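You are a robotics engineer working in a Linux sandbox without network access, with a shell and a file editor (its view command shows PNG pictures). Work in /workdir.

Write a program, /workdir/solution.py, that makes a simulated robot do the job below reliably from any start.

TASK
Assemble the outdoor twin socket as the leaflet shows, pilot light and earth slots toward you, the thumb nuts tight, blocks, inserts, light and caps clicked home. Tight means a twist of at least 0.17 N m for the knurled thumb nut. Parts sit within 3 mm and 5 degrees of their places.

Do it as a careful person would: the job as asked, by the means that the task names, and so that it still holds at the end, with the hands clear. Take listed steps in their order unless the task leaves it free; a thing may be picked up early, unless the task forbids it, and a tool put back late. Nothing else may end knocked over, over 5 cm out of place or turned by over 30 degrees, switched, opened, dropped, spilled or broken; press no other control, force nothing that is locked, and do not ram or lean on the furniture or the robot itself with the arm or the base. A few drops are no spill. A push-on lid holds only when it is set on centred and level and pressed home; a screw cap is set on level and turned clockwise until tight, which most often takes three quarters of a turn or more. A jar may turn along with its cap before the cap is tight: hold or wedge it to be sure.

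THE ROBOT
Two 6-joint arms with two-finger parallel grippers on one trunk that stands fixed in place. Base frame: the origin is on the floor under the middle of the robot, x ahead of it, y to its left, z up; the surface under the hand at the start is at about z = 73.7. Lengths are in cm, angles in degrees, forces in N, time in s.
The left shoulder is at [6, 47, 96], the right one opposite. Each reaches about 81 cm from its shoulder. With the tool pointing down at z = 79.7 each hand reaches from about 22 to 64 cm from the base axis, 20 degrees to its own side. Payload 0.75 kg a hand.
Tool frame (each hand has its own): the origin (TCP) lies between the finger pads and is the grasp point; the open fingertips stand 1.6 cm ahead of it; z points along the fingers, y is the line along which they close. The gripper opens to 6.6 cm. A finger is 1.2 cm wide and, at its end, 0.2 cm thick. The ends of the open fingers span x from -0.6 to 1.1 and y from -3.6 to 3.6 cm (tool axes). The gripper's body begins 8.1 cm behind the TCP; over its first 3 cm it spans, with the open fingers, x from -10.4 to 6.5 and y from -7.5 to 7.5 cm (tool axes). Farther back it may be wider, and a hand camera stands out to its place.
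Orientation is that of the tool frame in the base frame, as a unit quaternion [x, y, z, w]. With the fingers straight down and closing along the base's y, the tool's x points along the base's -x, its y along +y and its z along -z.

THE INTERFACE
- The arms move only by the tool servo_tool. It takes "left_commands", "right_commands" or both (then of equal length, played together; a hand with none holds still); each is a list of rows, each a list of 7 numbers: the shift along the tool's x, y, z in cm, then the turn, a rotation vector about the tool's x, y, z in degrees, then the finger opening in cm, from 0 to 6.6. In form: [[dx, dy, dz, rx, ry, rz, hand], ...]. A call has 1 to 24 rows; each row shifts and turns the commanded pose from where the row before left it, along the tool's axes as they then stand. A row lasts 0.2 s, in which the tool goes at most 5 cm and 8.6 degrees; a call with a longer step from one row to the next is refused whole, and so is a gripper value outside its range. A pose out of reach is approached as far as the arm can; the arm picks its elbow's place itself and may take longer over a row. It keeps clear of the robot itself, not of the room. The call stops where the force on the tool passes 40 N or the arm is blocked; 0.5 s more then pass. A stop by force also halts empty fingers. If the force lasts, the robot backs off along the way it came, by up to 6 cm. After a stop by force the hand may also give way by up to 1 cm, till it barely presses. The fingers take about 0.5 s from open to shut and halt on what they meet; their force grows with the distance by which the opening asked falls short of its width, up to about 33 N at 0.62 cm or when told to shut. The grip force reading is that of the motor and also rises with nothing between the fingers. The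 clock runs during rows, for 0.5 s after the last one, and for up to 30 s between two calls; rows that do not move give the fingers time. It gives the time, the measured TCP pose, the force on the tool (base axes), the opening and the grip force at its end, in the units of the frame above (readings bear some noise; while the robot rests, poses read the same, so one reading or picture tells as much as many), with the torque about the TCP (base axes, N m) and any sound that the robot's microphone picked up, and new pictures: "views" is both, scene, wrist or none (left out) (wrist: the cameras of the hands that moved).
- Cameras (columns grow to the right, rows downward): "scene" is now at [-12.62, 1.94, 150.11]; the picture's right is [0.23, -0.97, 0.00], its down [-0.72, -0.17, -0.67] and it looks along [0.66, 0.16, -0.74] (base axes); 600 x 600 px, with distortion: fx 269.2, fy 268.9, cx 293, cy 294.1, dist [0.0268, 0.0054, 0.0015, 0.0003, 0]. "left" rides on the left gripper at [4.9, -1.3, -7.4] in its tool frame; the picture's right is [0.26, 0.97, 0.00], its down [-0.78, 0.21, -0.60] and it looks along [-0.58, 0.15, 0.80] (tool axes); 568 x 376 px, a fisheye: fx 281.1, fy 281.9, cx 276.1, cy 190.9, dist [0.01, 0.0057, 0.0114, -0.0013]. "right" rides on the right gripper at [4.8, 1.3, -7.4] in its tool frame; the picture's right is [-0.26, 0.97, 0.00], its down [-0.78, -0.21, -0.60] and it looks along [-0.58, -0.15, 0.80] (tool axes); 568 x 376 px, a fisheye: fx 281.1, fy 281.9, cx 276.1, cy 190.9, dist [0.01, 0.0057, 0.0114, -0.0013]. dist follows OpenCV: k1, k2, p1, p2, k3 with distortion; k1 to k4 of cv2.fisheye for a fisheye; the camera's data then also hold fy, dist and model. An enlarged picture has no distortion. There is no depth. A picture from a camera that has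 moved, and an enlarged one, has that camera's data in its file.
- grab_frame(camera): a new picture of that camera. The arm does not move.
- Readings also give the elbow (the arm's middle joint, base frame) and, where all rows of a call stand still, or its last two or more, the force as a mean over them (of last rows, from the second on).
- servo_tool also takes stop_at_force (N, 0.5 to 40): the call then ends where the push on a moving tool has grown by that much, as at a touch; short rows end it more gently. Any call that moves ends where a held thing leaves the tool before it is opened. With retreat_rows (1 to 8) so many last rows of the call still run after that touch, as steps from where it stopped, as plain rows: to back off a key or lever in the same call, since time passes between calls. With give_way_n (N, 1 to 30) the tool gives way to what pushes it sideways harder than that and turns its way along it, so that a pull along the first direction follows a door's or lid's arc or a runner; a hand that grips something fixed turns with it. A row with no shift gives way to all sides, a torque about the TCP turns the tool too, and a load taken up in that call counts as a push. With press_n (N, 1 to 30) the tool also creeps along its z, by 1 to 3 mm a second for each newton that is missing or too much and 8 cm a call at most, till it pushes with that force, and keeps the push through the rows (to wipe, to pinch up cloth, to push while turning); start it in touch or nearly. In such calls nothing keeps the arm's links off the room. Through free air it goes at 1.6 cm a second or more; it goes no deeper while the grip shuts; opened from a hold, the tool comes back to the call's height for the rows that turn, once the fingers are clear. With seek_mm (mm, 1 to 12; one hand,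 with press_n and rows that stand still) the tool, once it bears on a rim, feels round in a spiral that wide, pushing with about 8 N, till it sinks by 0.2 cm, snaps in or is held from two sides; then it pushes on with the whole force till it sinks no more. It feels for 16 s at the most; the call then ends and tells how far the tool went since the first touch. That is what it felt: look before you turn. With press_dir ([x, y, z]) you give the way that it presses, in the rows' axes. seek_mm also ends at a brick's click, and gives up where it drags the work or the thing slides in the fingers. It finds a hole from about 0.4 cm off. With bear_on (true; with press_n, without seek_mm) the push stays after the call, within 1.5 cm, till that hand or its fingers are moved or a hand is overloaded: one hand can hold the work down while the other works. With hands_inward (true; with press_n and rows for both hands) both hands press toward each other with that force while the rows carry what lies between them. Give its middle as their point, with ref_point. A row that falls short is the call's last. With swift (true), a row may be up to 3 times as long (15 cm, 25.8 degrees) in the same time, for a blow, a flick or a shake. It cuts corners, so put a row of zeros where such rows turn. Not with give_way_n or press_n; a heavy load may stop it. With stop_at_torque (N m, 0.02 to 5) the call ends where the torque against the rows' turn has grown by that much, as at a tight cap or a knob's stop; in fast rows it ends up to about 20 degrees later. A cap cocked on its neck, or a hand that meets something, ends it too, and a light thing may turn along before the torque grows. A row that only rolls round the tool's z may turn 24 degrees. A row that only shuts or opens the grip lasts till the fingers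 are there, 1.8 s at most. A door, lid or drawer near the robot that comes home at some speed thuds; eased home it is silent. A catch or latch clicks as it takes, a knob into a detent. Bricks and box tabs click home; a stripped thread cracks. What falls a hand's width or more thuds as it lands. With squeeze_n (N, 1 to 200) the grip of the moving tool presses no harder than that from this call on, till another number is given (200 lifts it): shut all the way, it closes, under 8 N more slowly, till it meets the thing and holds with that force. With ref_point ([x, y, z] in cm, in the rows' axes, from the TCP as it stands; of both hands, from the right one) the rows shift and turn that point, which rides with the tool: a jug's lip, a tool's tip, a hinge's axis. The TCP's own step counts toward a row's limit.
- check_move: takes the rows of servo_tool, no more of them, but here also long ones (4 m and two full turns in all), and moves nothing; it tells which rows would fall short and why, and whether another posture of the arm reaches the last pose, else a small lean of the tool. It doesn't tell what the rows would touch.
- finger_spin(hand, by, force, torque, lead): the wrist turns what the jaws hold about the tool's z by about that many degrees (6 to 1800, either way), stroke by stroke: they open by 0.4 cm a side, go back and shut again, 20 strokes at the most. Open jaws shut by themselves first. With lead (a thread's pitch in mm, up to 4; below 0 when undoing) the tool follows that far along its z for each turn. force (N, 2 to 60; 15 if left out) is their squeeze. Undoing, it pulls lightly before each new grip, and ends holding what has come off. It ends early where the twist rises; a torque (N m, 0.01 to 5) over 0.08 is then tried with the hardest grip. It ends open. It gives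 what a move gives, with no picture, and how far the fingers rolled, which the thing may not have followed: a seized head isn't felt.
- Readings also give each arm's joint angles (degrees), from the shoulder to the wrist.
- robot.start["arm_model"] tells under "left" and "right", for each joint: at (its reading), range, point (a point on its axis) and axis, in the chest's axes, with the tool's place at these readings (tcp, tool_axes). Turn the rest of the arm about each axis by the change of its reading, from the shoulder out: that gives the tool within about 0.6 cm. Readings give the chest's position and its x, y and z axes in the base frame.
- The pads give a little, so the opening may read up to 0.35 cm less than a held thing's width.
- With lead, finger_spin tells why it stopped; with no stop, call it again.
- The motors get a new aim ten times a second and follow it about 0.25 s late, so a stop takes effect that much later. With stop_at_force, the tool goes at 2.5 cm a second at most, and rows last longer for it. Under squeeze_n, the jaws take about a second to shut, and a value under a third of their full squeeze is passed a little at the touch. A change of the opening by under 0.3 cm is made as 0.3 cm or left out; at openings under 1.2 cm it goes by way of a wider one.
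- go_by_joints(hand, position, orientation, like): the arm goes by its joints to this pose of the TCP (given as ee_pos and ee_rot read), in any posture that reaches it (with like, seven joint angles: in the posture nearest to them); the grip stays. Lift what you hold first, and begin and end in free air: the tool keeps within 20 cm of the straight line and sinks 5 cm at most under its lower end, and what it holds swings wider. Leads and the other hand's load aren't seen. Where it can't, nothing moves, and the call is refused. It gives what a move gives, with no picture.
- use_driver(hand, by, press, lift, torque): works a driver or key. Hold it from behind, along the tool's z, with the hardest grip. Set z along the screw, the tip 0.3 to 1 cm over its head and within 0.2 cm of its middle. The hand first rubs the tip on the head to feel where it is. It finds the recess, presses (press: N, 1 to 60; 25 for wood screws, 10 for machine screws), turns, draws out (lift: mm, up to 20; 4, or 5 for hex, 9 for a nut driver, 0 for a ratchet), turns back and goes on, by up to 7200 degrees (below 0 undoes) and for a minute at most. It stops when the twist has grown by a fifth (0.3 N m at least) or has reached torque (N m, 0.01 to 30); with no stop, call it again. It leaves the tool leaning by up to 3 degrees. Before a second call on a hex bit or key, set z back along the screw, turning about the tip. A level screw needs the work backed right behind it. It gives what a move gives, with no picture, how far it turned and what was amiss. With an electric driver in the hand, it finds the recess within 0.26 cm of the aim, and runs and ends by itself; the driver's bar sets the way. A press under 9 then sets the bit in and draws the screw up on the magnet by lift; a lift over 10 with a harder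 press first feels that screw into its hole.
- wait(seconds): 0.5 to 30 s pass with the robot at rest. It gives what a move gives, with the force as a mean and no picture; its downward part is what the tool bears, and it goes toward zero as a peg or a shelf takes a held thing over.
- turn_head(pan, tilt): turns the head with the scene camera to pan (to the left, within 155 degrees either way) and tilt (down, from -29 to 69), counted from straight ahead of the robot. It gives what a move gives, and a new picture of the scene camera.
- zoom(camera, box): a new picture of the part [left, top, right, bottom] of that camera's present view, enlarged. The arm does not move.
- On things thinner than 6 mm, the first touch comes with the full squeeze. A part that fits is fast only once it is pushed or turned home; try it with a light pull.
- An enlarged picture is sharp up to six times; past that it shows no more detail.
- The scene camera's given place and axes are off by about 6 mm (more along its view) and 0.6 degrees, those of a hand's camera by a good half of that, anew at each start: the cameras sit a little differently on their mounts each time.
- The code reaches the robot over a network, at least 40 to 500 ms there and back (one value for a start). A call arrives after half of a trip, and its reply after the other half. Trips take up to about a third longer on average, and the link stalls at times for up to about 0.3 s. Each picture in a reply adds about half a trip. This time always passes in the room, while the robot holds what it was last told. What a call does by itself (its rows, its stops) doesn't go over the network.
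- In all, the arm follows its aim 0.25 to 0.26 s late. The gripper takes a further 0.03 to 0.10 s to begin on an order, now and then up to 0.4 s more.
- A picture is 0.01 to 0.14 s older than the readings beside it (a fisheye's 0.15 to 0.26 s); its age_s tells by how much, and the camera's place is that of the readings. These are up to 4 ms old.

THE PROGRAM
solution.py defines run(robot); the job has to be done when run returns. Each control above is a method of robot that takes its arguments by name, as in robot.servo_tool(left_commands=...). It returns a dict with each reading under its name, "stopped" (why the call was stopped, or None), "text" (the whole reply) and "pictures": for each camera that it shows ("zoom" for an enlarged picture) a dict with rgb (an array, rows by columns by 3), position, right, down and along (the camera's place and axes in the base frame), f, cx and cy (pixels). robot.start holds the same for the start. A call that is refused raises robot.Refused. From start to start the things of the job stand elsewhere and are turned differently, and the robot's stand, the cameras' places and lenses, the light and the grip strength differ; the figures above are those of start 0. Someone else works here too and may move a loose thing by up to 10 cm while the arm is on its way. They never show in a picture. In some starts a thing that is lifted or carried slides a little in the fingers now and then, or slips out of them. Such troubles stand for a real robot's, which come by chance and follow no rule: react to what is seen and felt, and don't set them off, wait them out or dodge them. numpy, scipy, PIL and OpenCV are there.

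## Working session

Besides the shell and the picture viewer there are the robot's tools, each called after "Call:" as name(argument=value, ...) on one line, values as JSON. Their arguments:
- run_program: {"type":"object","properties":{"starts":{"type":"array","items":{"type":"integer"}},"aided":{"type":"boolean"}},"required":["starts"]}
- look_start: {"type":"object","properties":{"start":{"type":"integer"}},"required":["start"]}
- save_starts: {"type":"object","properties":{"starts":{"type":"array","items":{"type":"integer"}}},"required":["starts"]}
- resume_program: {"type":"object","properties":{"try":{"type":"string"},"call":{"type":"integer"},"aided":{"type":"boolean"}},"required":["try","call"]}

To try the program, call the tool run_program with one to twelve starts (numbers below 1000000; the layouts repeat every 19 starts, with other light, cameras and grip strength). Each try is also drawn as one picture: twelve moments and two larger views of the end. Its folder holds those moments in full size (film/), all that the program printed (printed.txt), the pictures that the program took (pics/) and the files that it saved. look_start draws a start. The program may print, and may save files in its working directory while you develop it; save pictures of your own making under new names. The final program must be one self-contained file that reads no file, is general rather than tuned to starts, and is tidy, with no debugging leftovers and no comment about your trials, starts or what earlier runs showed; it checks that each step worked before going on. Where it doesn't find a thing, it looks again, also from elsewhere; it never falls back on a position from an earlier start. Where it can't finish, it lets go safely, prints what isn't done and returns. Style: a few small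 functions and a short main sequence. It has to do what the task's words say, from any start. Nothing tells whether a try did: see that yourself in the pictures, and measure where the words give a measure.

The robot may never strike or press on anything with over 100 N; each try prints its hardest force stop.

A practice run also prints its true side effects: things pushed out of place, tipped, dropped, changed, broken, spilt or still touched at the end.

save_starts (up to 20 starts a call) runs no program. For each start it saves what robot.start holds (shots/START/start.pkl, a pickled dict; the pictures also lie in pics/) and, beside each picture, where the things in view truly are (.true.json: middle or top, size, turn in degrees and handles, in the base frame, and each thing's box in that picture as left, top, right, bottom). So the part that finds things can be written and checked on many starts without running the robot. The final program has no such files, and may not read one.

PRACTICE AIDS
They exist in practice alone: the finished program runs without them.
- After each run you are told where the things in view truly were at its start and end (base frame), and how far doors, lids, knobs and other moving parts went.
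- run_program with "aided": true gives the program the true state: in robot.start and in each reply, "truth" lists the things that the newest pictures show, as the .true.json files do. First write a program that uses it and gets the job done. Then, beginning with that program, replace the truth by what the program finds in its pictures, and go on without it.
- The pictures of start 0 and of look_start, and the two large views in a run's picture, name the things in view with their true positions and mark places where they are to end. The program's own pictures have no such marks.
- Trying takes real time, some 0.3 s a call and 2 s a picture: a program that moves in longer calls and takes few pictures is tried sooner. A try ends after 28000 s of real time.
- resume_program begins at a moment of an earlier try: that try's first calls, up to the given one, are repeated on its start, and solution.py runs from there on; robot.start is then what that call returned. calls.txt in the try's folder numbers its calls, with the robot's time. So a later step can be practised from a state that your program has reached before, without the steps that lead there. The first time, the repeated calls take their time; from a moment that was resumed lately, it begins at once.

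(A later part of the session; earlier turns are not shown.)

```bash
cd /workdir && wc -l src/*.py dev/*.py
```

```text
   159 src/a_geom.py
    31 src/b_kin.py
   168 src/c_view.py
   248 src/d_models.py
   118 src/e_find.py
   134 src/f_arm.py
   141 src/g_plan.py
   159 src/h_bench.py
   115 src/i_act.py
    20 dev/e1.py
    99 dev/e10.py
    22 dev/e11.py
    32 dev/e2.py
    10 dev/e3.py
    33 dev/e4.py
    69 dev/e5.py
    18 dev/e6.py
    42 dev/e7.py
    29 dev/e8.py
    33 dev/e9.py
     4 dev/ed.py
     3 dev/env.py
    82 dev/fitparts.py
    59 dev/hooks.py
    77 dev/lib0.py
    17 dev/mont.py
    19 dev/t_plan.py
    27 dev/t_survey.py
   118 dev/tools.py
  2086 total
```

```bash
cd /workdir && cat src/a_geom.py src/b_kin.py src/c_view.py
```

```text
import collections
import functools
import itertools
import os

os.environ.setdefault('OPENBLAS_NUM_THREADS', '1')

import cv2
import numpy as np
from scipy.spatial import ConvexHull
from scipy.spatial.transform import Rotation

cv2.setNumThreads(1)
norm, inv = np.linalg.norm, np.linalg.inv
X, Y, Z = np.eye(3)
SIGNS = (1, -1)


# ---------------------------------------------------------------- poses (4 x 4, cm)

def shift(*p):
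    pose = np.eye(4)
    pose[:3, 3] = np.ravel(p)
    return pose


def twist(v):
    """Pose(s) from a shift in cm and a rotation vector in degrees."""
    rows = np.array(v, float).reshape(-1, 6)
    pose = np.zeros((len(rows), 4, 4))
    pose[:, :3, :3] = Rotation.from_rotvec(rows[:, 3:], degrees=True).as_matrix()
    pose[:, :3, 3], pose[:, 3, 3] = rows[:, :3], 1
    return pose.reshape(np.shape(v)[:-1] + (4, 4))


def untwist(pose):
    return np.concatenate([pose[..., :3, 3], Rotation.from_matrix(pose[..., :3, :3]).as_rotvec(degrees=True)], -1)


def turn(axis, degrees):
    return twist(np.multiply.outer(degrees, np.r_[0, 0, 0, axis]))


def carry(pose, points):
    return np.asarray(points) @ np.swapaxes(pose[..., :3, :3], -1, -2) + pose[..., None, :3, 3]


def unit(v):
    return v / (norm(v, axis=-1, keepdims=True) + 1e-12)


def angle(a, b):
    return np.degrees(np.arccos(np.clip(np.sum(unit(a) * unit(b), -1), -1, 1)))


def adjoint(pose):
    """Maps a small twist of the frame `pose` to the same motion of its parent frame."""
    rot = pose[:3, :3]
    return np.block([[rot, np.radians(np.cross(pose[:3, 3], rot.T).T)], [0 * rot, rot]])


def doubt(sigmas, pose=np.eye(4)):
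    """Covariance of a twist that has these deviations in the frame `pose`."""
    root = adjoint(pose) * sigmas
    return root @ root.T


def ring(radius, z=0., centre=(0, 0), n=24):
    a = (np.arange(n) + .5) * 2 * np.pi / n
    return np.c_[centre[0] + radius * np.cos(a), centre[1] + radius * np.sin(a), np.full(n, z)]


def rect(half_x, half_y, z=0., centre=(0, 0)):
    return np.array([[centre[0] + a * half_x, centre[1] + b * half_y, z] for a, b in ((1, 1), (-1, 1), (-1, -1), (1, -1))])


# ---------------------------------------------------------------- shapes

class Shape:
    """Convex solids and the edges that a camera can see on them.

    An edge sample is a point, a tangent and a radius; with a radius it stands for a cylinder's outline."""

    def __init__(self, step):
        self.step, self.solids, self.corners = step, [], []
        self.edges = np.zeros((0, 7))

    def line(self, a, b, radius=0.):
        a, b = np.array(a, float), np.array(b, float)
        n = int(norm(b - a) / self.step + .987)
        points = a + np.outer((np.arange(n) + .5) / n, b - a)
        self.edges = np.r_[self.edges, np.c_[points, np.tile([*unit(b - a), radius], (n, 1))]]

    def loop(self, points):
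        for a, b in zip(points, np.roll(points, 1, 0)):
            self.line(a, b)

    def circle(self, radius, z, centre=(0, 0), pose=np.eye(4)):
        points = ring(radius, z, centre, max(8, int(6.283 * radius / self.step)))
        along = unit(np.cross(Z, points - [*centre, z])) @ pose[:3, :3].T
        self.edges = np.r_[self.edges, np.c_[carry(pose, points), along, np.zeros(len(points))]]

    def hull(self, *points):
        points = np.vstack(points)
        self.corners.append(points)
        self.solids.append(np.unique(ConvexHull(points).equations.round(5) + 0., axis=0))

    def brick(self, xs, ys, zs, edges=True):
        corners = np.array(list(itertools.product(xs, ys, zs)), float)
        self.hull(corners)
        for a, b in itertools.combinations(corners, 2):
            if edges and np.count_nonzero(a - b) == 1:
                self.line(a, b)

    def drum(self, radius, low, high, centre=(0, 0), rims=(0, 1)):
        self.hull(ring(radius, low, centre), ring(radius, high, centre))
        for rim in rims:
            self.circle(radius, (low, high)[rim], centre)
        for sign in SIGNS:
            self.line([*centre, low], [*centre, high], sign * radius)

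    def add(self, other, pose=np.eye(4)):
        for corners in other.corners:
            self.hull(carry(pose, corners))
        points, along, radius = np.split(other.edges, (3, 6), axis=1)
        self.edges = np.r_[self.edges, np.c_[carry(pose, points), along @ pose[:3, :3].T, radius]]
        return self

    def distance(self, points):
        """How far the points lie outside the shape at least; below zero inside it."""
        return np.min([(points @ planes[:, :3].T + planes[:, 3]).max(-1) for planes in self.solids], 0)

    def fuse(self):
        """Drops the edges where solids meet flush."""
        along = self.edges[:, None, 3:6]
        across = unit(np.cross(along, np.where(abs(along[..., 2:]) > .9, X, Z)))
        around = ring(.04, n=8)
        probes = self.edges[:, None, :3] + across * around[:, :1] + np.cross(along, across) * around[:, 1:2]
        self.edges = self.edges[((self.distance(probes) < 0).sum(1) % 4 > 0) | (self.edges[:, 6] != 0)]

    def outline(self, eye):
        """Edge points and tangents for an eye at this place."""
        points, along, radius = self.edges[:, :3], self.edges[:, 3:6], self.edges[:, 6:]
        side = np.cross(along, eye - points)
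        lean = np.clip(abs(radius) / (norm(side, axis=1, keepdims=True) + 1e-9), 0, 1)
        side = unit(side)
        return points + radius * np.sqrt(1 - lean ** 2) * side + abs(radius) * lean * np.cross(side, along), along

    def hides(self, eye, points, grow=-.012):
        """Which of the points this shape covers, seen from the eye."""
        hidden = np.zeros(len(points), bool)
        for planes in self.solids:
            here, there = (planes[:, :3] @ p.T + planes[:, 3:] - grow for p in (points, eye[None]))
            near = ~hidden & ~((here > 0) & (there > 0)).any(0)
            if near.any():
                rate = there - here[:, near] + 1e-12
                cut = -here[:, near] / rate
                hidden[near] = np.where(rate < 0, cut, 0).max(0).clip(0) < np.where(rate > 0, cut, 1).min(0).clip(None, 1)
        return hidden


# ---------------------------------------------------------------- the arms' geometry

SHOULDER = {'left': np.array([6., 47, 96]), 'right': np.array([6., -47, 96])}
UPPER_ARM, FOREARM, HAND, ELBOW_SET = 30.585, 30., 19.97, 11.227
JOINT_AXES = (Z, Y, Y, X, Y, X)
LINKS = (np.eye(4), turn(Y, ELBOW_SET) @ shift(UPPER_ARM * Z) @ turn(Y, -90 - ELBOW_SET), shift(FOREARM * X),
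         np.eye(4), np.eye(4), shift(HAND * X) @ turn(Y, 90))


def forward(side, joints):
    """Tool pose at these joint angles, and the tool's twist for a degree of each joint."""
    pose, screws = shift(SHOULDER[side]), []
    for value, axis, link in zip(joints, JOINT_AXES, LINKS):
        screws.append(adjoint(pose)[:, 3:] @ axis)
        pose = pose @ turn(axis, value) @ link
    return pose, adjoint(inv(pose)) @ np.array(screws).T


def joints_for(side, pose):
    """Joint angles (elbow up and never straight, wrist not flipped) for one tool pose or many."""
    wrist = pose[..., :3, 3] - HAND * pose[..., :3, 2] - SHOULDER[side]
    reach = norm(wrist, axis=-1)
    bend = np.arccos(np.clip((reach ** 2 - UPPER_ARM ** 2 - FOREARM ** 2) / (2 * UPPER_ARM * FOREARM), -1, .94))
    lean = np.arccos(wrist[..., 2] / reach) - np.arctan2(FOREARM * np.sin(bend), UPPER_ARM + FOREARM * np.cos(bend))
    waist, lean, bend = np.degrees([np.arctan2(wrist[..., 1], wrist[..., 0]), lean, bend])
    m = turn(Y, 90 - lean - bend) @ turn(Z, -waist) @ pose @ turn(Y, -90)
    hand = np.degrees([np.arctan2(m[..., 1, 0], -m[..., 2, 0]), np.arccos(m[..., 0, 0].clip(-1, 1)),
                       np.arctan2(m[..., 0, 1], m[..., 0, 2])])
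    return np.stack([waist, lean - ELBOW_SET, bend + ELBOW_SET, *hand], -1)


# ---------------------------------------------------------------- seeing

Fit = collections.namedtuple('Fit', 'pose info match score count')
NUDGE = 1e-3
NUDGES = twist(NUDGE * np.eye(6))
RNG = np.random.default_rng(0)


def direction_bins(normals):
    return np.round(np.arctan2(normals[..., 1], normals[..., 0]) * 8 / np.pi).astype(int) % 8


class View:
    """An enlarged (pinhole) picture with its camera's pose, and the fitting of shapes to it."""

    def __init__(self, picture, pose, covers=()):
        self.rgb, self.pose, self.covers = picture['rgb'], pose, list(covers)
        self.f, self.centre = picture['f'], np.array([picture['cx'], picture['cy']]) - .5
        self.size = np.array(self.rgb.shape[1::-1])
        self.tone = cv2.GaussianBlur(self.rgb.astype(np.float32), (0, 0), .9)
        self.maps, self.explained = {}, np.zeros(self.rgb.shape[:2], np.uint8)

    def pixels(self, points):
        """Where points that are given in the camera's frame show."""
        return points[..., :2] / np.maximum(points[..., 2:], .1) * self.f + self.centre

    def project(self, points):
        return self.pixels(carry(inv(self.pose), points))

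    def from_above(self, point, radius, scale):
        """What the camera would show round this point if it faced down, at so many pixels to the cm."""
        pose, half = shift(self.pose[:3, 3]) @ DOWN, int(radius * scale)
        x, y, z = scale * carry(inv(pose), [point])[0]
        lens = lambda f, cx, cy: np.array([[f, 0, cx], [0, f, cy], [0, 0, 1]])
        warp = lens(z, half - x, half - y) @ (inv(pose) @ self.pose)[:3, :3] @ inv(lens(self.f, *self.centre))
        rgb = cv2.GaussianBlur(self.rgb, (0, 0), .3 * self.f / norm([x, y, z]))
        rgb = cv2.warpPerspective(rgb, warp, (2 * half, 2 * half), borderMode=cv2.BORDER_REPLICATE)
        return View(dict(rgb=rgb, f=z, cx=half - x + .5, cy=half - y + .5), pose)

    def likeness(self, colour):
        """Which pixels have this colour."""
        if colour not in self.maps:
            hue, saturation, value = cv2.split(cv2.cvtColor(self.tone, cv2.COLOR_RGB2HSV))
            self.maps[colour] = ((abs((hue - colour[0] + 180) % 360 - 180) < colour[1] + 2 / (saturation + .001))
                                 & (saturation >= colour[2]) & (saturation <= colour[3]) & (value > 25))
        return self.maps[colour]

    def explain(self, shape, pose):
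        """Marks a thing as known: it covers what is behind it, and its edges are no sign of anything else."""
        points, along, _ = self.visible(shape, pose)
        strokes = np.stack([self.project(carry(pose, points + a * shape.step / 2 * along)) for a in SIGNS], 1)
        cv2.polylines(self.explained, list(strokes.round().astype(np.int32)), False, 1, 4)
        self.covers.append((shape, pose, -.1))

    def on_plane(self, pixels, height):
        pixels = np.atleast_2d(pixels)
        rays = np.c_[(pixels - self.centre) / self.f, np.ones(len(pixels))] @ self.pose[:3, :3].T
        return self.pose[:3, 3] + rays * (height - self.pose[2, 3]) / rays[:, 2:]

    def shows(self, points):
        """Which points are in the picture and not covered by something else."""
        pixels = self.project(points)
        shown = ((pixels > 4) & (pixels < self.size - 5)).all(1)
        shown[shown] = self.explained[tuple(pixels[shown, ::-1].round().astype(int).T)] == 0
        for shape, pose, grow in self.covers:
            back = inv(pose)
            shown[shown] = ~shape.hides((back @ self.pose)[:3, 3], carry(back, points[shown]), grow)
        return shown

    def visible(self, shape, pose):
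        eye = (inv(pose) @ self.pose)[:3, 3]
        points, along = shape.outline(eye)
        keep = norm(np.cross(along, unit(points - eye)), axis=1) > .25
        keep[keep] = ~shape.hides(eye, points[keep])
        keep[keep] = self.shows(carry(pose, points[keep]))
        return points[keep], along[keep], keep

    def trace(self, pose, points, along):
        """Pixels and normals of edge samples, and how far each moves along its normal with a twist of the shape."""
        seen = inv(self.pose) @ pose
        pixels = self.pixels(carry(seen, points))
        normals = unit(self.pixels(carry(seen, points + .01 * along)) - pixels) @ [[0, 1], [-1, 0]]
        moved = self.pixels(carry(seen @ NUDGES, points)) - pixels
        return pixels, normals, (moved * normals).sum(-1).T / NUDGE

    def edge_map(self, blur):
        """For eight directions, how much of an edge lies near each pixel."""
        if 0 not in self.maps:
            gx, gy = (cv2.Sobel(np.sqrt(self.tone + 12), cv2.CV_32F, *order, scale=2.25) for order in ((1, 0), (0, 1)))
            cos, sin = (cv2.GaussianBlur(m.sum(2), (0, 0), 1) for m in (gx * gx - gy * gy, 2 * gx * gy))
            power = np.hypot(cos, sin) + 1e-6
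            gain = 1 / (power + 3.) * (.6 + .4 * power / (power + 150.))
            self.maps[0] = [(gain * (2 * (cos * np.cos(a) + sin * np.sin(a)) - power)).clip(0).astype(np.float32)
                            for a in np.arange(8) * np.pi / 4]
        if blur not in self.maps:
            reach = np.ones((2 * int(blur / 2) + 1,) * 2, np.uint8)
            self.maps[blur] = np.array([cv2.convertScaleAbs(cv2.GaussianBlur(cv2.dilate(m, reach), (0, 0), blur / 2), alpha=255)
                                        for m in self.maps[0]])
        return self.maps[blur]

    def support(self, pixels, normals, blur):
        """Mean edge strength (0 to 1) under these samples."""
        spots = np.clip(pixels + .5, 0, self.size - 1).astype(int)
        return self.edge_map(blur)[direction_bins(normals), spots[..., 1], spots[..., 0]].mean(-1) / 255

    def search(self, shape, guess, cov, tries=1500):
        """Draws poses round the guess and narrows down on those whose edges lie on the picture's."""
        points, along, _ = self.visible(shape, guess)
        if len(points) < 12:
            return []
        pick = np.linspace(0, len(points) - 1, min(len(points), 160)).astype(int)
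        points = points[pick]
        _, normals, slope = self.trace(guess, points, along[pick])
        root = np.linalg.cholesky(cov)
        _, gain, axes = np.linalg.svd(slope @ root / np.sqrt(len(points)), full_matrices=False)
        root = root @ axes.T
        draws, width = np.zeros((1, 6)), 1.2
        for blur in (12, 12, 6, 6, 3, 3):
            fresh = draws[RNG.integers(len(draws), size=tries)] + width * RNG.normal(size=(tries, 6))
            draws = np.r_[draws, fresh]
            poses = guess @ twist(draws @ root.T)
            score = self.support(self.pixels(carry(inv(self.pose) @ poses, points)), normals, blur)
            best = np.argsort(.002 * (draws ** 2).sum(1) - score)[:tries // 60]
            draws, poses, width = draws[best], poses[best], np.minimum(.35 * blur / (gain + 1e-9), .6)
        return [poses[0], poses[np.argmax(norm((draws - draws[0]) * gain, axis=1))]]

    def offsets(self, pixels, normals, reach):
        """Distance from each sample to the likeliest edge along its normal, and that edge's contrast."""
        steps = np.arange(-2 * reach - 3, 2 * reach + 4) / 2
        spots = pixels[:, None] + normals[:, None] * steps[:, None]
        aside = 1.5 * normals[:, None] @ [[0, 1], [-1, 0]]
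        left, mid, right = (cv2.remap(self.tone, (spots + k * aside).astype(np.float32), None, cv2.INTER_CUBIC,
                                      borderMode=cv2.BORDER_REPLICATE) for k in (-1, 0, 1))
        profile = (left + mid + right) / 3
        rise = norm(profile[:, 2:] - profile[:, :-2], axis=2)
        before, peak, after = rise[:, :-2], rise[:, 1:-1], rise[:, 2:]
        contrast = (peak - norm(right - left, axis=2)[:, 2:-2] / 2).clip(0) * (peak >= before) * (peak >= after)
        contrast *= 9 / np.sqrt(profile[:, 2:-2].mean(2).clip(0) + 12)
        best = np.arange(len(pixels)), np.argmax(contrast / (contrast + 8) * np.exp(-(steps[2:-2] / reach) ** 2), 1)
        fine = .25 * (after[best] - before[best]) / np.maximum(2 * peak[best] - before[best] - after[best], 1e-6)
        return steps[2:-2][best[1]] + fine.clip(-.5, .5), contrast[best]

    def refine(self, shape, pose, guess, cov):
        """Least squares on the edges, held to the guess by its covariance."""
        prior = inv(cov)
        for k, reach in enumerate((6, 5, 4, 3, 3, 2, 2)):
            if k in (0, 3):
                points, along, _ = self.visible(shape, pose)
            if len(points) < 12:
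                return Fit(guess, 0 * prior, 0., 0., 0)
            pixels, normals, slope = self.trace(pose, points, along)
            miss, contrast = self.offsets(pixels, normals, reach)
            clear, step = contrast ** 2 / (contrast ** 2 + 2.), np.zeros(6)
            for scale in (reach, reach / 2, reach / 4):
                weight = clear ** 3 / (1 + ((miss - slope @ step) / scale) ** 2) ** 2
                info = slope.T @ (slope * weight[:, None]) / (.3 + .01 * weight.sum())
                pull = slope.T @ (weight * miss) / (.3 + .01 * weight.sum())
                step = np.linalg.solve(info + prior, pull + prior @ untwist(inv(pose) @ guess))
            pose = pose @ twist(step)
        match = np.mean(clear * np.exp(-((miss - slope @ step) / 1.5) ** 2))
        away = untwist(inv(pose) @ guess)
        return Fit(pose, info, match, match - .002 * away @ prior @ away, len(points))

    def locate(self, shape, guess, cov, tries=1500):
        starts = [guess] + self.search(shape, guess, cov, tries)
        return max((self.refine(shape, start, guess, cov) for start in starts), key=lambda fit: fit.score)
```

```bash
cd /workdir && cat src/d_models.py src/e_find.py
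```

```text
# ---------------------------------------------------------------- the kit, in the frame of the box

BOX_TOP, STUD_TOP, FLOOR, TABLE = 5.8, 7.53, .41, -1.
PLATE, BOSS_TOP, FLANGE, COLLAR, DECK = .6, 1.9, 2.46, 1.14, 6.85
STUDS = [(a * 4.1, b * 7.6) for a, b in ((-1, 1), (1, -1), (1, 1), (-1, -1))]
SEATS = {'blue': 0., 'red': 4.4, 'green': -4.4}
BOSSES, LIGHT_HOLE, STAND = [(0, -3), (0, 3)], (-3.6, 0), (-6, -29)
MAT = np.array([(-19.3, -35.8), (13.2, 35.8)])
TIP = np.array([.32, 0, 1.6])
DOWN = turn(Y, 180)


def box_shape():
    s = Shape(.45)
    s.brick((-5, 5), (-8.5, 8.5), (0, FLOOR))
    for a in SIGNS:
        s.brick((a * 5, a * 4.69), (-8.5, 8.5), (FLOOR, BOX_TOP))
        s.brick((-1.24, 1.24), (a * 8.5, a * 8.19), (FLOOR, 3.))
        for b in SIGNS:
            s.brick((a * 1.24, a * 4.69), (b * 8.5, b * 8.19), (FLOOR, BOX_TOP))
            s.brick((a * 3.19, a * 4.69), (b * 6.69, b * 8.19), (FLOOR, BOX_TOP))
    s.fuse()
    s.edges = s.edges[s.edges[:, 2] > np.where(abs(s.edges[:, 0]) < 1.3, 2.9, BOX_TOP - .01)]
    for stud in STUDS:
        s.drum(.235, BOX_TOP, STUD_TOP, stud)
    for y in SEATS.values():
        s.loop(rect(1.155, 1.66, 1.12, (0, y)))
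        s.loop(rect(.745, 1.24, FLOOR + .02, (0, y)))
        s.circle(.79, FLOOR + .02, (2.295, y))
        for a in SIGNS:
            s.brick((a * 1.155, a * .95), (y - 1.66, y + 1.66), (FLOOR, 1.12), False)
            s.brick((-1.155, 1.155), (y + a * 1.66, y + a * 1.45), (FLOOR, 1.12), False)
    return s


def jig_shape():
    """The box with the mat, the stops, the rails and the light's stand."""
    s = Shape(.7).add(BOX)
    s.brick(*MAT.T, (TABLE, 0), False)
    s.loop(rect(*np.ptp(MAT, axis=0) / 2, 0, MAT.mean(0)))
    s.brick(STAND[0] + 1.5 * np.array(SIGNS), STAND[1] + 1.5 * np.array(SIGNS), (0, 1.2))
    for a in SIGNS:
        s.brick((-16.45, 11.5), (24 + a * 5.3, 24 + a * 6.3), (0, 1.12))
        s.brick((-2.5, 2.5), (a * 8.6, a * 9.8), (0, 1.13))
        for b in SIGNS:
            s.brick((a * 5.08, a * 6.3), (b * 5.4, b * 8.2), (0, 1.13))
    return s


def back_shape():
    """The corner behind the rails, which the hands keep out of."""
    s = Shape(1)
    s.brick((15.5, 45), (13, 60), (TABLE, 10), False)
    return s


def body_shape():
    """The plate that carries the arms, in the base frame, with the margin that the robot keeps from it."""
    s = Shape(1)
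    s.brick((-10, 18.2), (-62, 62), (80, 84.7), False)
    return s


def leaflet_shape():
    s = Shape(1)
    s.hull(rect(8, 22.3, 0, (7.4, 0)), rect(.5, 22.3, 26.5, (15, 0)))
    return s


def block_shape():
    s = Shape(.15)
    s.brick((-.8, .8), (-1.3, 1.3), (.1, 2.37))
    s.hull(rect(.7, 1.2), rect(.8, 1.3, .1))
    s.loop(rect(.8, 1.3, 2.04))
    for y in (-.835, 0, .835):
        s.circle(.35, 2.4, (0, y))
        for a, radius in itertools.product(SIGNS, (.177, .254)):
            s.circle(radius, 0, pose=shift(a * .8, y, 1.3) @ turn(Y, 90))
    return s


def grommet_shape():
    s = Shape(.15)
    for a in SIGNS:
        s.brick((a * .185, a * .55), (-1.6, 1.6), (0, 3.08))
    s.brick((-.185, .185), (-1.2, 1.2), (.3, 3.08))
    s.fuse()
    return s


def gasket_shape():
    s = Shape(.35)
    for a in SIGNS:
        s.brick((a * 5, a * 4.3), (-6.7, 6.7), (0, .4))
        s.brick((-3.2, 3.2), (a * 8.5, a * 7.8), (0, .4))
        for b in SIGNS:
            s.brick((a * 5, a * 3.2), (b * 8.5, b * 6.7), (0, .4))
    s.fuse()
    for stud in STUDS:
        s.circle(.293, .4, stud)
    return s


def panel_shape():
    s = Shape(.3)
    s.brick((-5, 5), (-8.5, 8.5), (0, PLATE))
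    for stud in STUDS:
        s.circle(.3, PLATE, stud)
    for boss in BOSSES:
        s.drum(2.43, PLATE, BOSS_TOP, boss)
        s.loop(rect(1.39, 1.7, BOSS_TOP, boss))
    for radius in (1.045, .81):
        s.circle(radius, PLATE + .02, LIGHT_HOLE)
    return s


def nut_shape():
    s = Shape(.13)
    s.drum(1.06, .4, 1.28)
    s.drum(.6, 0, .4)
    s.circle(.28, 1.3)
    s.circle(.28, 0)
    return s


def insert_shape():
    s = Shape(.2)
    s.drum(2.3, FLANGE, 3.38)
    s.brick((-1.4, 1.4), (-1.6, 1.6), (.16, FLANGE))
    s.hull(rect(1.24, 1.44), rect(1.4, 1.6, .16))
    s.step = .1
    s.loop(rect(.375, .105, 3.38, (-.57, 0)))
    for a in SIGNS:
        s.loop(carry(shift(.57, a * .7, 3.38) @ turn(Z, -30 * a), rect(.385, .105)))
        for y in (-.86, 0, .86):
            s.circle(.22, 0, pose=shift(a * 1.4, y, .82) @ turn(Y, 90))
    return s


def light_shape():
    s = Shape(.1)
    s.drum(.495, .12, COLLAR)
    s.drum(.8, COLLAR, 1.6)
    s.drum(.735, 1.6, 2.2)
    s.hull(ring(.395), ring(.495, .12))
    s.hull(ring(.735, 2.2), ring(.54, 2.45), ring(.1, 2.58))
    return s


def cap_shape():
    s = Shape(.3)
    s.drum(2.83, 0, 2.45)
    s.hull(ring(2.83, 2.45), ring(2.745, 2.55))
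    for radius, z in ((2.745, 2.55), (2.83, 1.53), (2.83, 2.19)):
        s.circle(radius, z)
    return s


def finger_section(opening, depth):
    """Corners of both fingers, this far behind their ends."""
    xs, ys = (.82 + .198 * depth, -.175 - .356 * depth), (.098 * depth, .17 + .443 * min(depth, 5.8))
    return np.array([[(xs[i], a * (opening / 2 + ys[k]), TIP[2] - depth) for i, k in ((0, 0), (1, 0), (1, 1), (0, 1))]
                     for a in SIGNS])


@functools.cache
def fingers_shape(opening):
    s = Shape(.15)
    for a, end, middle, root in zip(SIGNS, *(finger_section(opening, depth) for depth in (0, 4.9, 7.5))):
        s.hull(end, middle)
        s.hull(middle, root)
        s.brick((-2.6, 3.), (a * (opening / 2 + .55), a * (opening / 2 + 2.75)), (-5.8, -4.5), False)
        s.loop(end)
        for k in range(3):
            s.line(end[k - 1], middle[k - 1])
    return s


@functools.cache
def hand_points(side, opening):
    """Points on the fingers, and on the hand's rail, camera, bracket and wrist."""
    sections = np.concatenate([finger_section(opening, depth) for depth in (0, .5, 1, 1.6, 2.3, 3, 3.8, 4.6, 5.4, 6.2, 7)])
    fingers = np.concatenate([sections, (sections[:, :2] + sections[:, :1:-1]) / 2, sections[:, 2:].mean(1, keepdims=True)], 1)
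    bulges = [(2.65, a * (opening / 2 + y), -5.3) for a in SIGNS for y in (.6, 2.7)]
    camera = turn(Z, -15 if side == 'left' else 15) @ shift(5.05, 0, -7.4) @ turn(Y, -37)
    body = [*((a * (2.8 - .14 * abs(y)), y, -7.7) for a in (-1, 0, 1) for y in np.linspace(-7.5, 7.5, 11)),
            *carry(camera, [*rect(.75, .75, -.3), *rect(.75, .75, -1.8)]),
            *((x, y, z) for x, z in ((-6.3, -11.5), (-8.1, -10.6), (-9.9, -9.8), (-11, -12.3)) for y in (-2.3, -.8, .8, 2.3)),
            *ring(3.4, -13, n=8), *ring(3.6, -17, n=8), *ring(4.5, -22, n=8)]
    return np.r_[fingers.reshape(-1, 3), bulges], np.array(body)


class Kind:
    """A sort of part: how it looks, how it can lie and where it can be pinched.

    A pinch is a frame whose y is the closing line, with the part's width along it."""

    def __init__(self, name, shape, colour, rests, pinches, folds, swing=180, painted_above=-1):
        self.name, self.shape, self.colour = name, shape, colour
        self.twins = turn(Z, np.arange(folds) * 360 / folds)
        self.points = np.r_[np.vstack(shape.corners), shape.edges[::3, :3]]
        self.painted = self.points[self.points[:, 2] > painted_above]
        self.middle = (self.points.min(0) + self.points.max(0)) / 2
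        self.radius, self.height = norm(self.points - self.middle, axis=1).max(), self.points[:, 2].max()
        self.attitudes = np.concatenate([turn(Z, np.arange(0, 360 / (1 if tilt % 180 else folds), 15)) @ turn(axis, tilt)
                                         for axis, tilt in [(Y, 0)] + rests])
        self.stops = self.attitudes[abs(self.attitudes[:, 2, 1]) < .1]
        tilts = np.arange(-swing, swing + 1, 6 if len(pinches) > 9 else 3)
        tips = twist([[*(.25 * np.sin(np.radians(tilt)) ** 4 * Z - TIP), 0, 0, 0] for tilt in tilts])
        swings = (turn(Y, tilts)[:, None] @ turn(Z, [0, 180]) @ DOWN @ tips[:, None]).reshape(-1, 4, 4)
        self.grasps = np.concatenate([frame @ swings for frame, _ in pinches])
        self.widths = np.repeat([width for _, width in pinches], len(swings))


def across(z, *widths, centre=(0, 0)):
    """Pinches at height z, evenly spread round the part's axis."""
    return [(shift(*centre, z) @ turn(Z, 180 * k / len(widths)), width) for k, width in enumerate(widths)]


BOX = box_shape()
JIG, LEAFLET, BACK, BODY = jig_shape(), leaflet_shape(), back_shape(), body_shape()
ANY_FACE = [(Y, 90), (X, 90), (Y, 180)]
# A colour is a hue, its tolerance, the least and the greatest saturation, and the share of the part that has it.
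BLOCKS = {name: Kind(f'{name} block', block_shape(), (hue, 17, .35, 1, .65), ANY_FACE, across(1.35, 2.6, 1.6), 2)
          for name, hue in (('red', 350), ('blue', 203), ('green', 158))}
GROMMET = Kind('grommet', grommet_shape(), (0, 360, 0, .3, .7), ANY_FACE, across(2., 3.2, 1.1), 2)
GASKET = Kind('gasket', gasket_shape(), (15, 15, .4, 1, .001), [],
              [(shift(x, y, -.1) @ turn(Z, 90 * (abs(x) > 4)), .7) for a in SIGNS for x, y in ((a * 4.65, 0), (0, a * 8.15))], 2, 42)
PANEL = Kind('panel', panel_shape(), (236, 14, .4, 1, .4), [],
             across(1., 2.7) + [pinch for boss in BOSSES for pinch in across(1.1, *[4.9] * 8, centre=boss)[2:6]], 1, 27)
NUT = Kind('nut', nut_shape(), (43, 17, .35, 1, .6), [(Y, 90), (Y, 180)], across(.65, *[2.2] * 12), 24)
INSERT = Kind('insert', insert_shape(), (50, 40, 0, .45, .6), [(Y, 68), (Y, -68), (X, 73), (X, -73), (Y, 180)],
              across(2.72, *[4.6] * 12), 1)
LIGHT = Kind('light', light_shape(), (0, 16, .45, 1, .5), [(Y, 90)], across(1.65, *[1.55] * 12), 24, painted_above=1.59)
CAP = Kind('cap', cap_shape(), (0, 360, 0, .3, .7), [(Y, 90), (Y, 180)], across(1.3, *[5.7] * 12), 24)

# A step puts a part at its goal; the part first meets its seat when it is `entry` above that.
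Step = collections.namedtuple('Step', 'kind goal entry clicks')
STEPS = [*(Step(BLOCKS[colour], shift(0, y, FLOOR), .71, True) for colour, y in SEATS.items()),
         *(Step(GROMMET, shift(0, a * 8.345, 2.75) @ turn(Z, 90), 3.05, False) for a in SIGNS),
         Step(GASKET, shift(0, 0, BOX_TOP), STUD_TOP - BOX_TOP, False),
         Step(PANEL, shift(0, 0, DECK - PLATE), STUD_TOP - DECK + PLATE, False),
         *(Step(NUT, shift(*stud, DECK), STUD_TOP - DECK, False) for stud in STUDS),
         *(Step(INSERT, shift(*boss, DECK - PLATE + BOSS_TOP - FLANGE), FLANGE, True) for boss in BOSSES),
         Step(LIGHT, shift(*LIGHT_HOLE, DECK - COLLAR), COLLAR, True),
         *(Step(CAP, shift(*boss, DECK + .06), 2.15, True) for boss in BOSSES)]


# ---------------------------------------------------------------- finding loose parts

RESTING, PROPPED = (.3, .3, .12, .5, .5, 6), (.3, .3, .3, 10, 10, 6)


def ground(points):
    on_mat = ((points[..., :2] > MAT[0] - .2) & (points[..., :2] < MAT[1] + .2)).all(-1)
    return np.where(on_mat, 0., TABLE)


def middle_of(kind, pose):
    return carry(pose, [kind.middle])[..., 0, :]


def laid(kind, attitude, place):
    """Pose(s) of a part in this attitude with its middle over a place and its lowest point level with it."""
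    pose = attitude.copy()
    pose[..., :3, 3] += place - middle_of(kind, pose)
    pose[..., 2, 3] += place[2] - carry(pose, kind.points)[..., 2].min(-1)
    return pose


def leeway(kind, pose, sigmas):
    """Covariance for a part that may be off by these deviations about its middle, along the axes of the jig."""
    return doubt(sigmas, inv(pose) @ shift(middle_of(kind, pose)))


def colour_probes(view, kind, pose):
    """Pixels that should have the part's colour (weights above zero) and pixels that should not."""
    rim = view.project(carry(pose, kind.painted))
    rim = rim[np.argmax(rim @ ring(1, n=12)[:, :2].T, 0)]
    rim = np.r_[rim, (rim + np.roll(rim, 1, 0)) / 2][::2]
    pixels = np.concatenate([rim.mean(0) + share * (rim - rim.mean(0)) for share in (.45, .8, 1.4)])
    return pixels, np.repeat([.5, .5, -1. * (kind.colour[2] > 0)], len(rim)) / len(rim) / kind.colour[4]


def weigh(view, kind, fit):
    """The fit, scored by how much of the picture speaks for it."""
    pixels, weights = colour_probes(view, kind, fit.pose)
    columns, rows = np.clip(pixels, 0, view.size - 1).astype(int).T
    tinted = np.clip(view.likeness(kind.colour)[rows, columns] @ weights, 0, 1)
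    return fit._replace(match=fit.match * tinted, score=(fit.score * tinted - .2) * np.sqrt(fit.count / len(kind.shape.edges)))


def seat_fit(view, kind, guess, level=ground):
    """Fits a loose part near the guess, lying flat unless the picture shows it propped up."""
    eye, middle = view.pose[:3, 3], middle_of(kind, guess)
    flat = guess
    for _ in range(2):
        height = middle_of(kind, laid(kind, guess, level(middle_of(kind, flat)) * Z))[2]
        flat = shift((eye - middle) * (height - middle[2]) / (eye - middle)[2]) @ guess
    resting, propped = (weigh(view, kind, view.locate(kind.shape, flat, leeway(kind, flat, sigmas), 300))
                        for sigmas in (RESTING, PROPPED))
    return propped._replace(score=propped.score - .05) if propped.score - .05 > resting.score else resting


def rough_matches(view, kind, place, radius):
    """Slides the outline of each way that the part can lie over the picture; gives the best scores and poses."""
    scale = 22 / kind.radius
    centre, n = place + kind.middle[2] * Z, int(radius * scale)
    top = view.from_above(centre, radius + 2 * kind.radius, scale)
    tint = top.likeness(kind.colour)
    if tint.sum() < 100:
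        return []
    grid = (np.indices((48, 48))[::-1].reshape(2, -1).T + .5) * top.size / 48
    shown = cv2.resize(view.shows(top.on_plane(grid, centre[2] + .5)).reshape(48, 48).astype(np.float32), top.size)
    shown = cv2.erode(shown, np.ones((3, 3)))
    edges, found = (top.edge_map(3) / np.float32(255) - .25) * shown, []
    window = lambda image, u, v: image[v - n:v + n:2, u - n:u + n:2]
    whole = lambda pixels: np.clip(pixels + .5, n, top.size - n).astype(int)
    for pose in laid(kind, kind.attitudes, place):
        points, along, _ = top.visible(kind.shape, pose)
        pick = np.linspace(0, len(points) - 1, 60).astype(int)
        pixels, normals, _ = top.trace(pose, points[pick], along[pick])
        score = np.mean([window(edges[k], *at) for k, at in zip(direction_bins(normals), whole(pixels))], 0)
        probes, weights = colour_probes(top, kind, pose)
        tinted = np.tensordot(weights, [window(tint, *at) for at in whole(probes)], 1)
        score *= np.sqrt(len(points) / len(kind.shape.edges)) * tinted.clip(0, 1)
        for _ in range(3):
            v, u = np.unravel_index(score.argmax(), score.shape)
            found.append((score[v, u], shift((n - 2 * u) / scale, (2 * v - n) / scale, 0) @ pose))
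            score[max(v - 8, 0):v + 9, max(u - 8, 0):u + 9] = 0
    return found


def same_place(kind, a, b):
    return norm(middle_of(kind, a) - middle_of(kind, b)) < kind.radius


def same_attitude(kind, a, b, within):
    return norm(untwist(inv(a) @ b @ kind.twins)[:, 3:], axis=1).min() < within


def spot(kind, sights, places, ways, level=ground):
    """Fits at the likeliest places within these (view, place, radius), in several ways at each; the best first."""
    rough = [(score, pose, view) for view, place, radius in sights for score, pose in rough_matches(view, kind, place, radius)]
    groups = []
    for score, pose, view in sorted(rough, key=lambda match: -match[0]):
        group = next((g for g in groups if same_place(kind, pose, g[0][1])), None)
        if group is None and len(groups) < places and score > .05:
            groups.append([(view, pose)])
        elif group and len(group) < ways and not any(same_attitude(kind, pose, other, 25) for _, other in group):
            group.append((view, pose))
    return sorted((seat_fit(view, kind, pose, level) for group in groups for view, pose in group), key=lambda fit: -fit.score)


def find_leaflet(view):
    """Pose of the leaflet: its foot and sides are a step from dark to bright."""
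    poses = twist([(x, y, TABLE, 0, 0, yaw) for x in np.arange(14, 30, .4) for y in range(-22, 4) for yaw in range(-14, 15)])
    bright, step = view.tone.mean(2), 0
    for a in SIGNS:
        foot = [(.15 * a, y, .4 * a) for y in range(-20, 21, 2)]
        sides = [(.58 * z, b * (21 - .7 * a), z) for b in SIGNS for z in range(1, 7)]
        u, v = np.moveaxis(np.clip(view.project(carry(poses, foot + sides)), 0, view.size - 1).astype(int), -1, 0)
        step = step + a * bright[v, u] * (1 if a > 0 else 1.15)
    return poses[step.clip(-10, 30).sum(1).argmax()]
```

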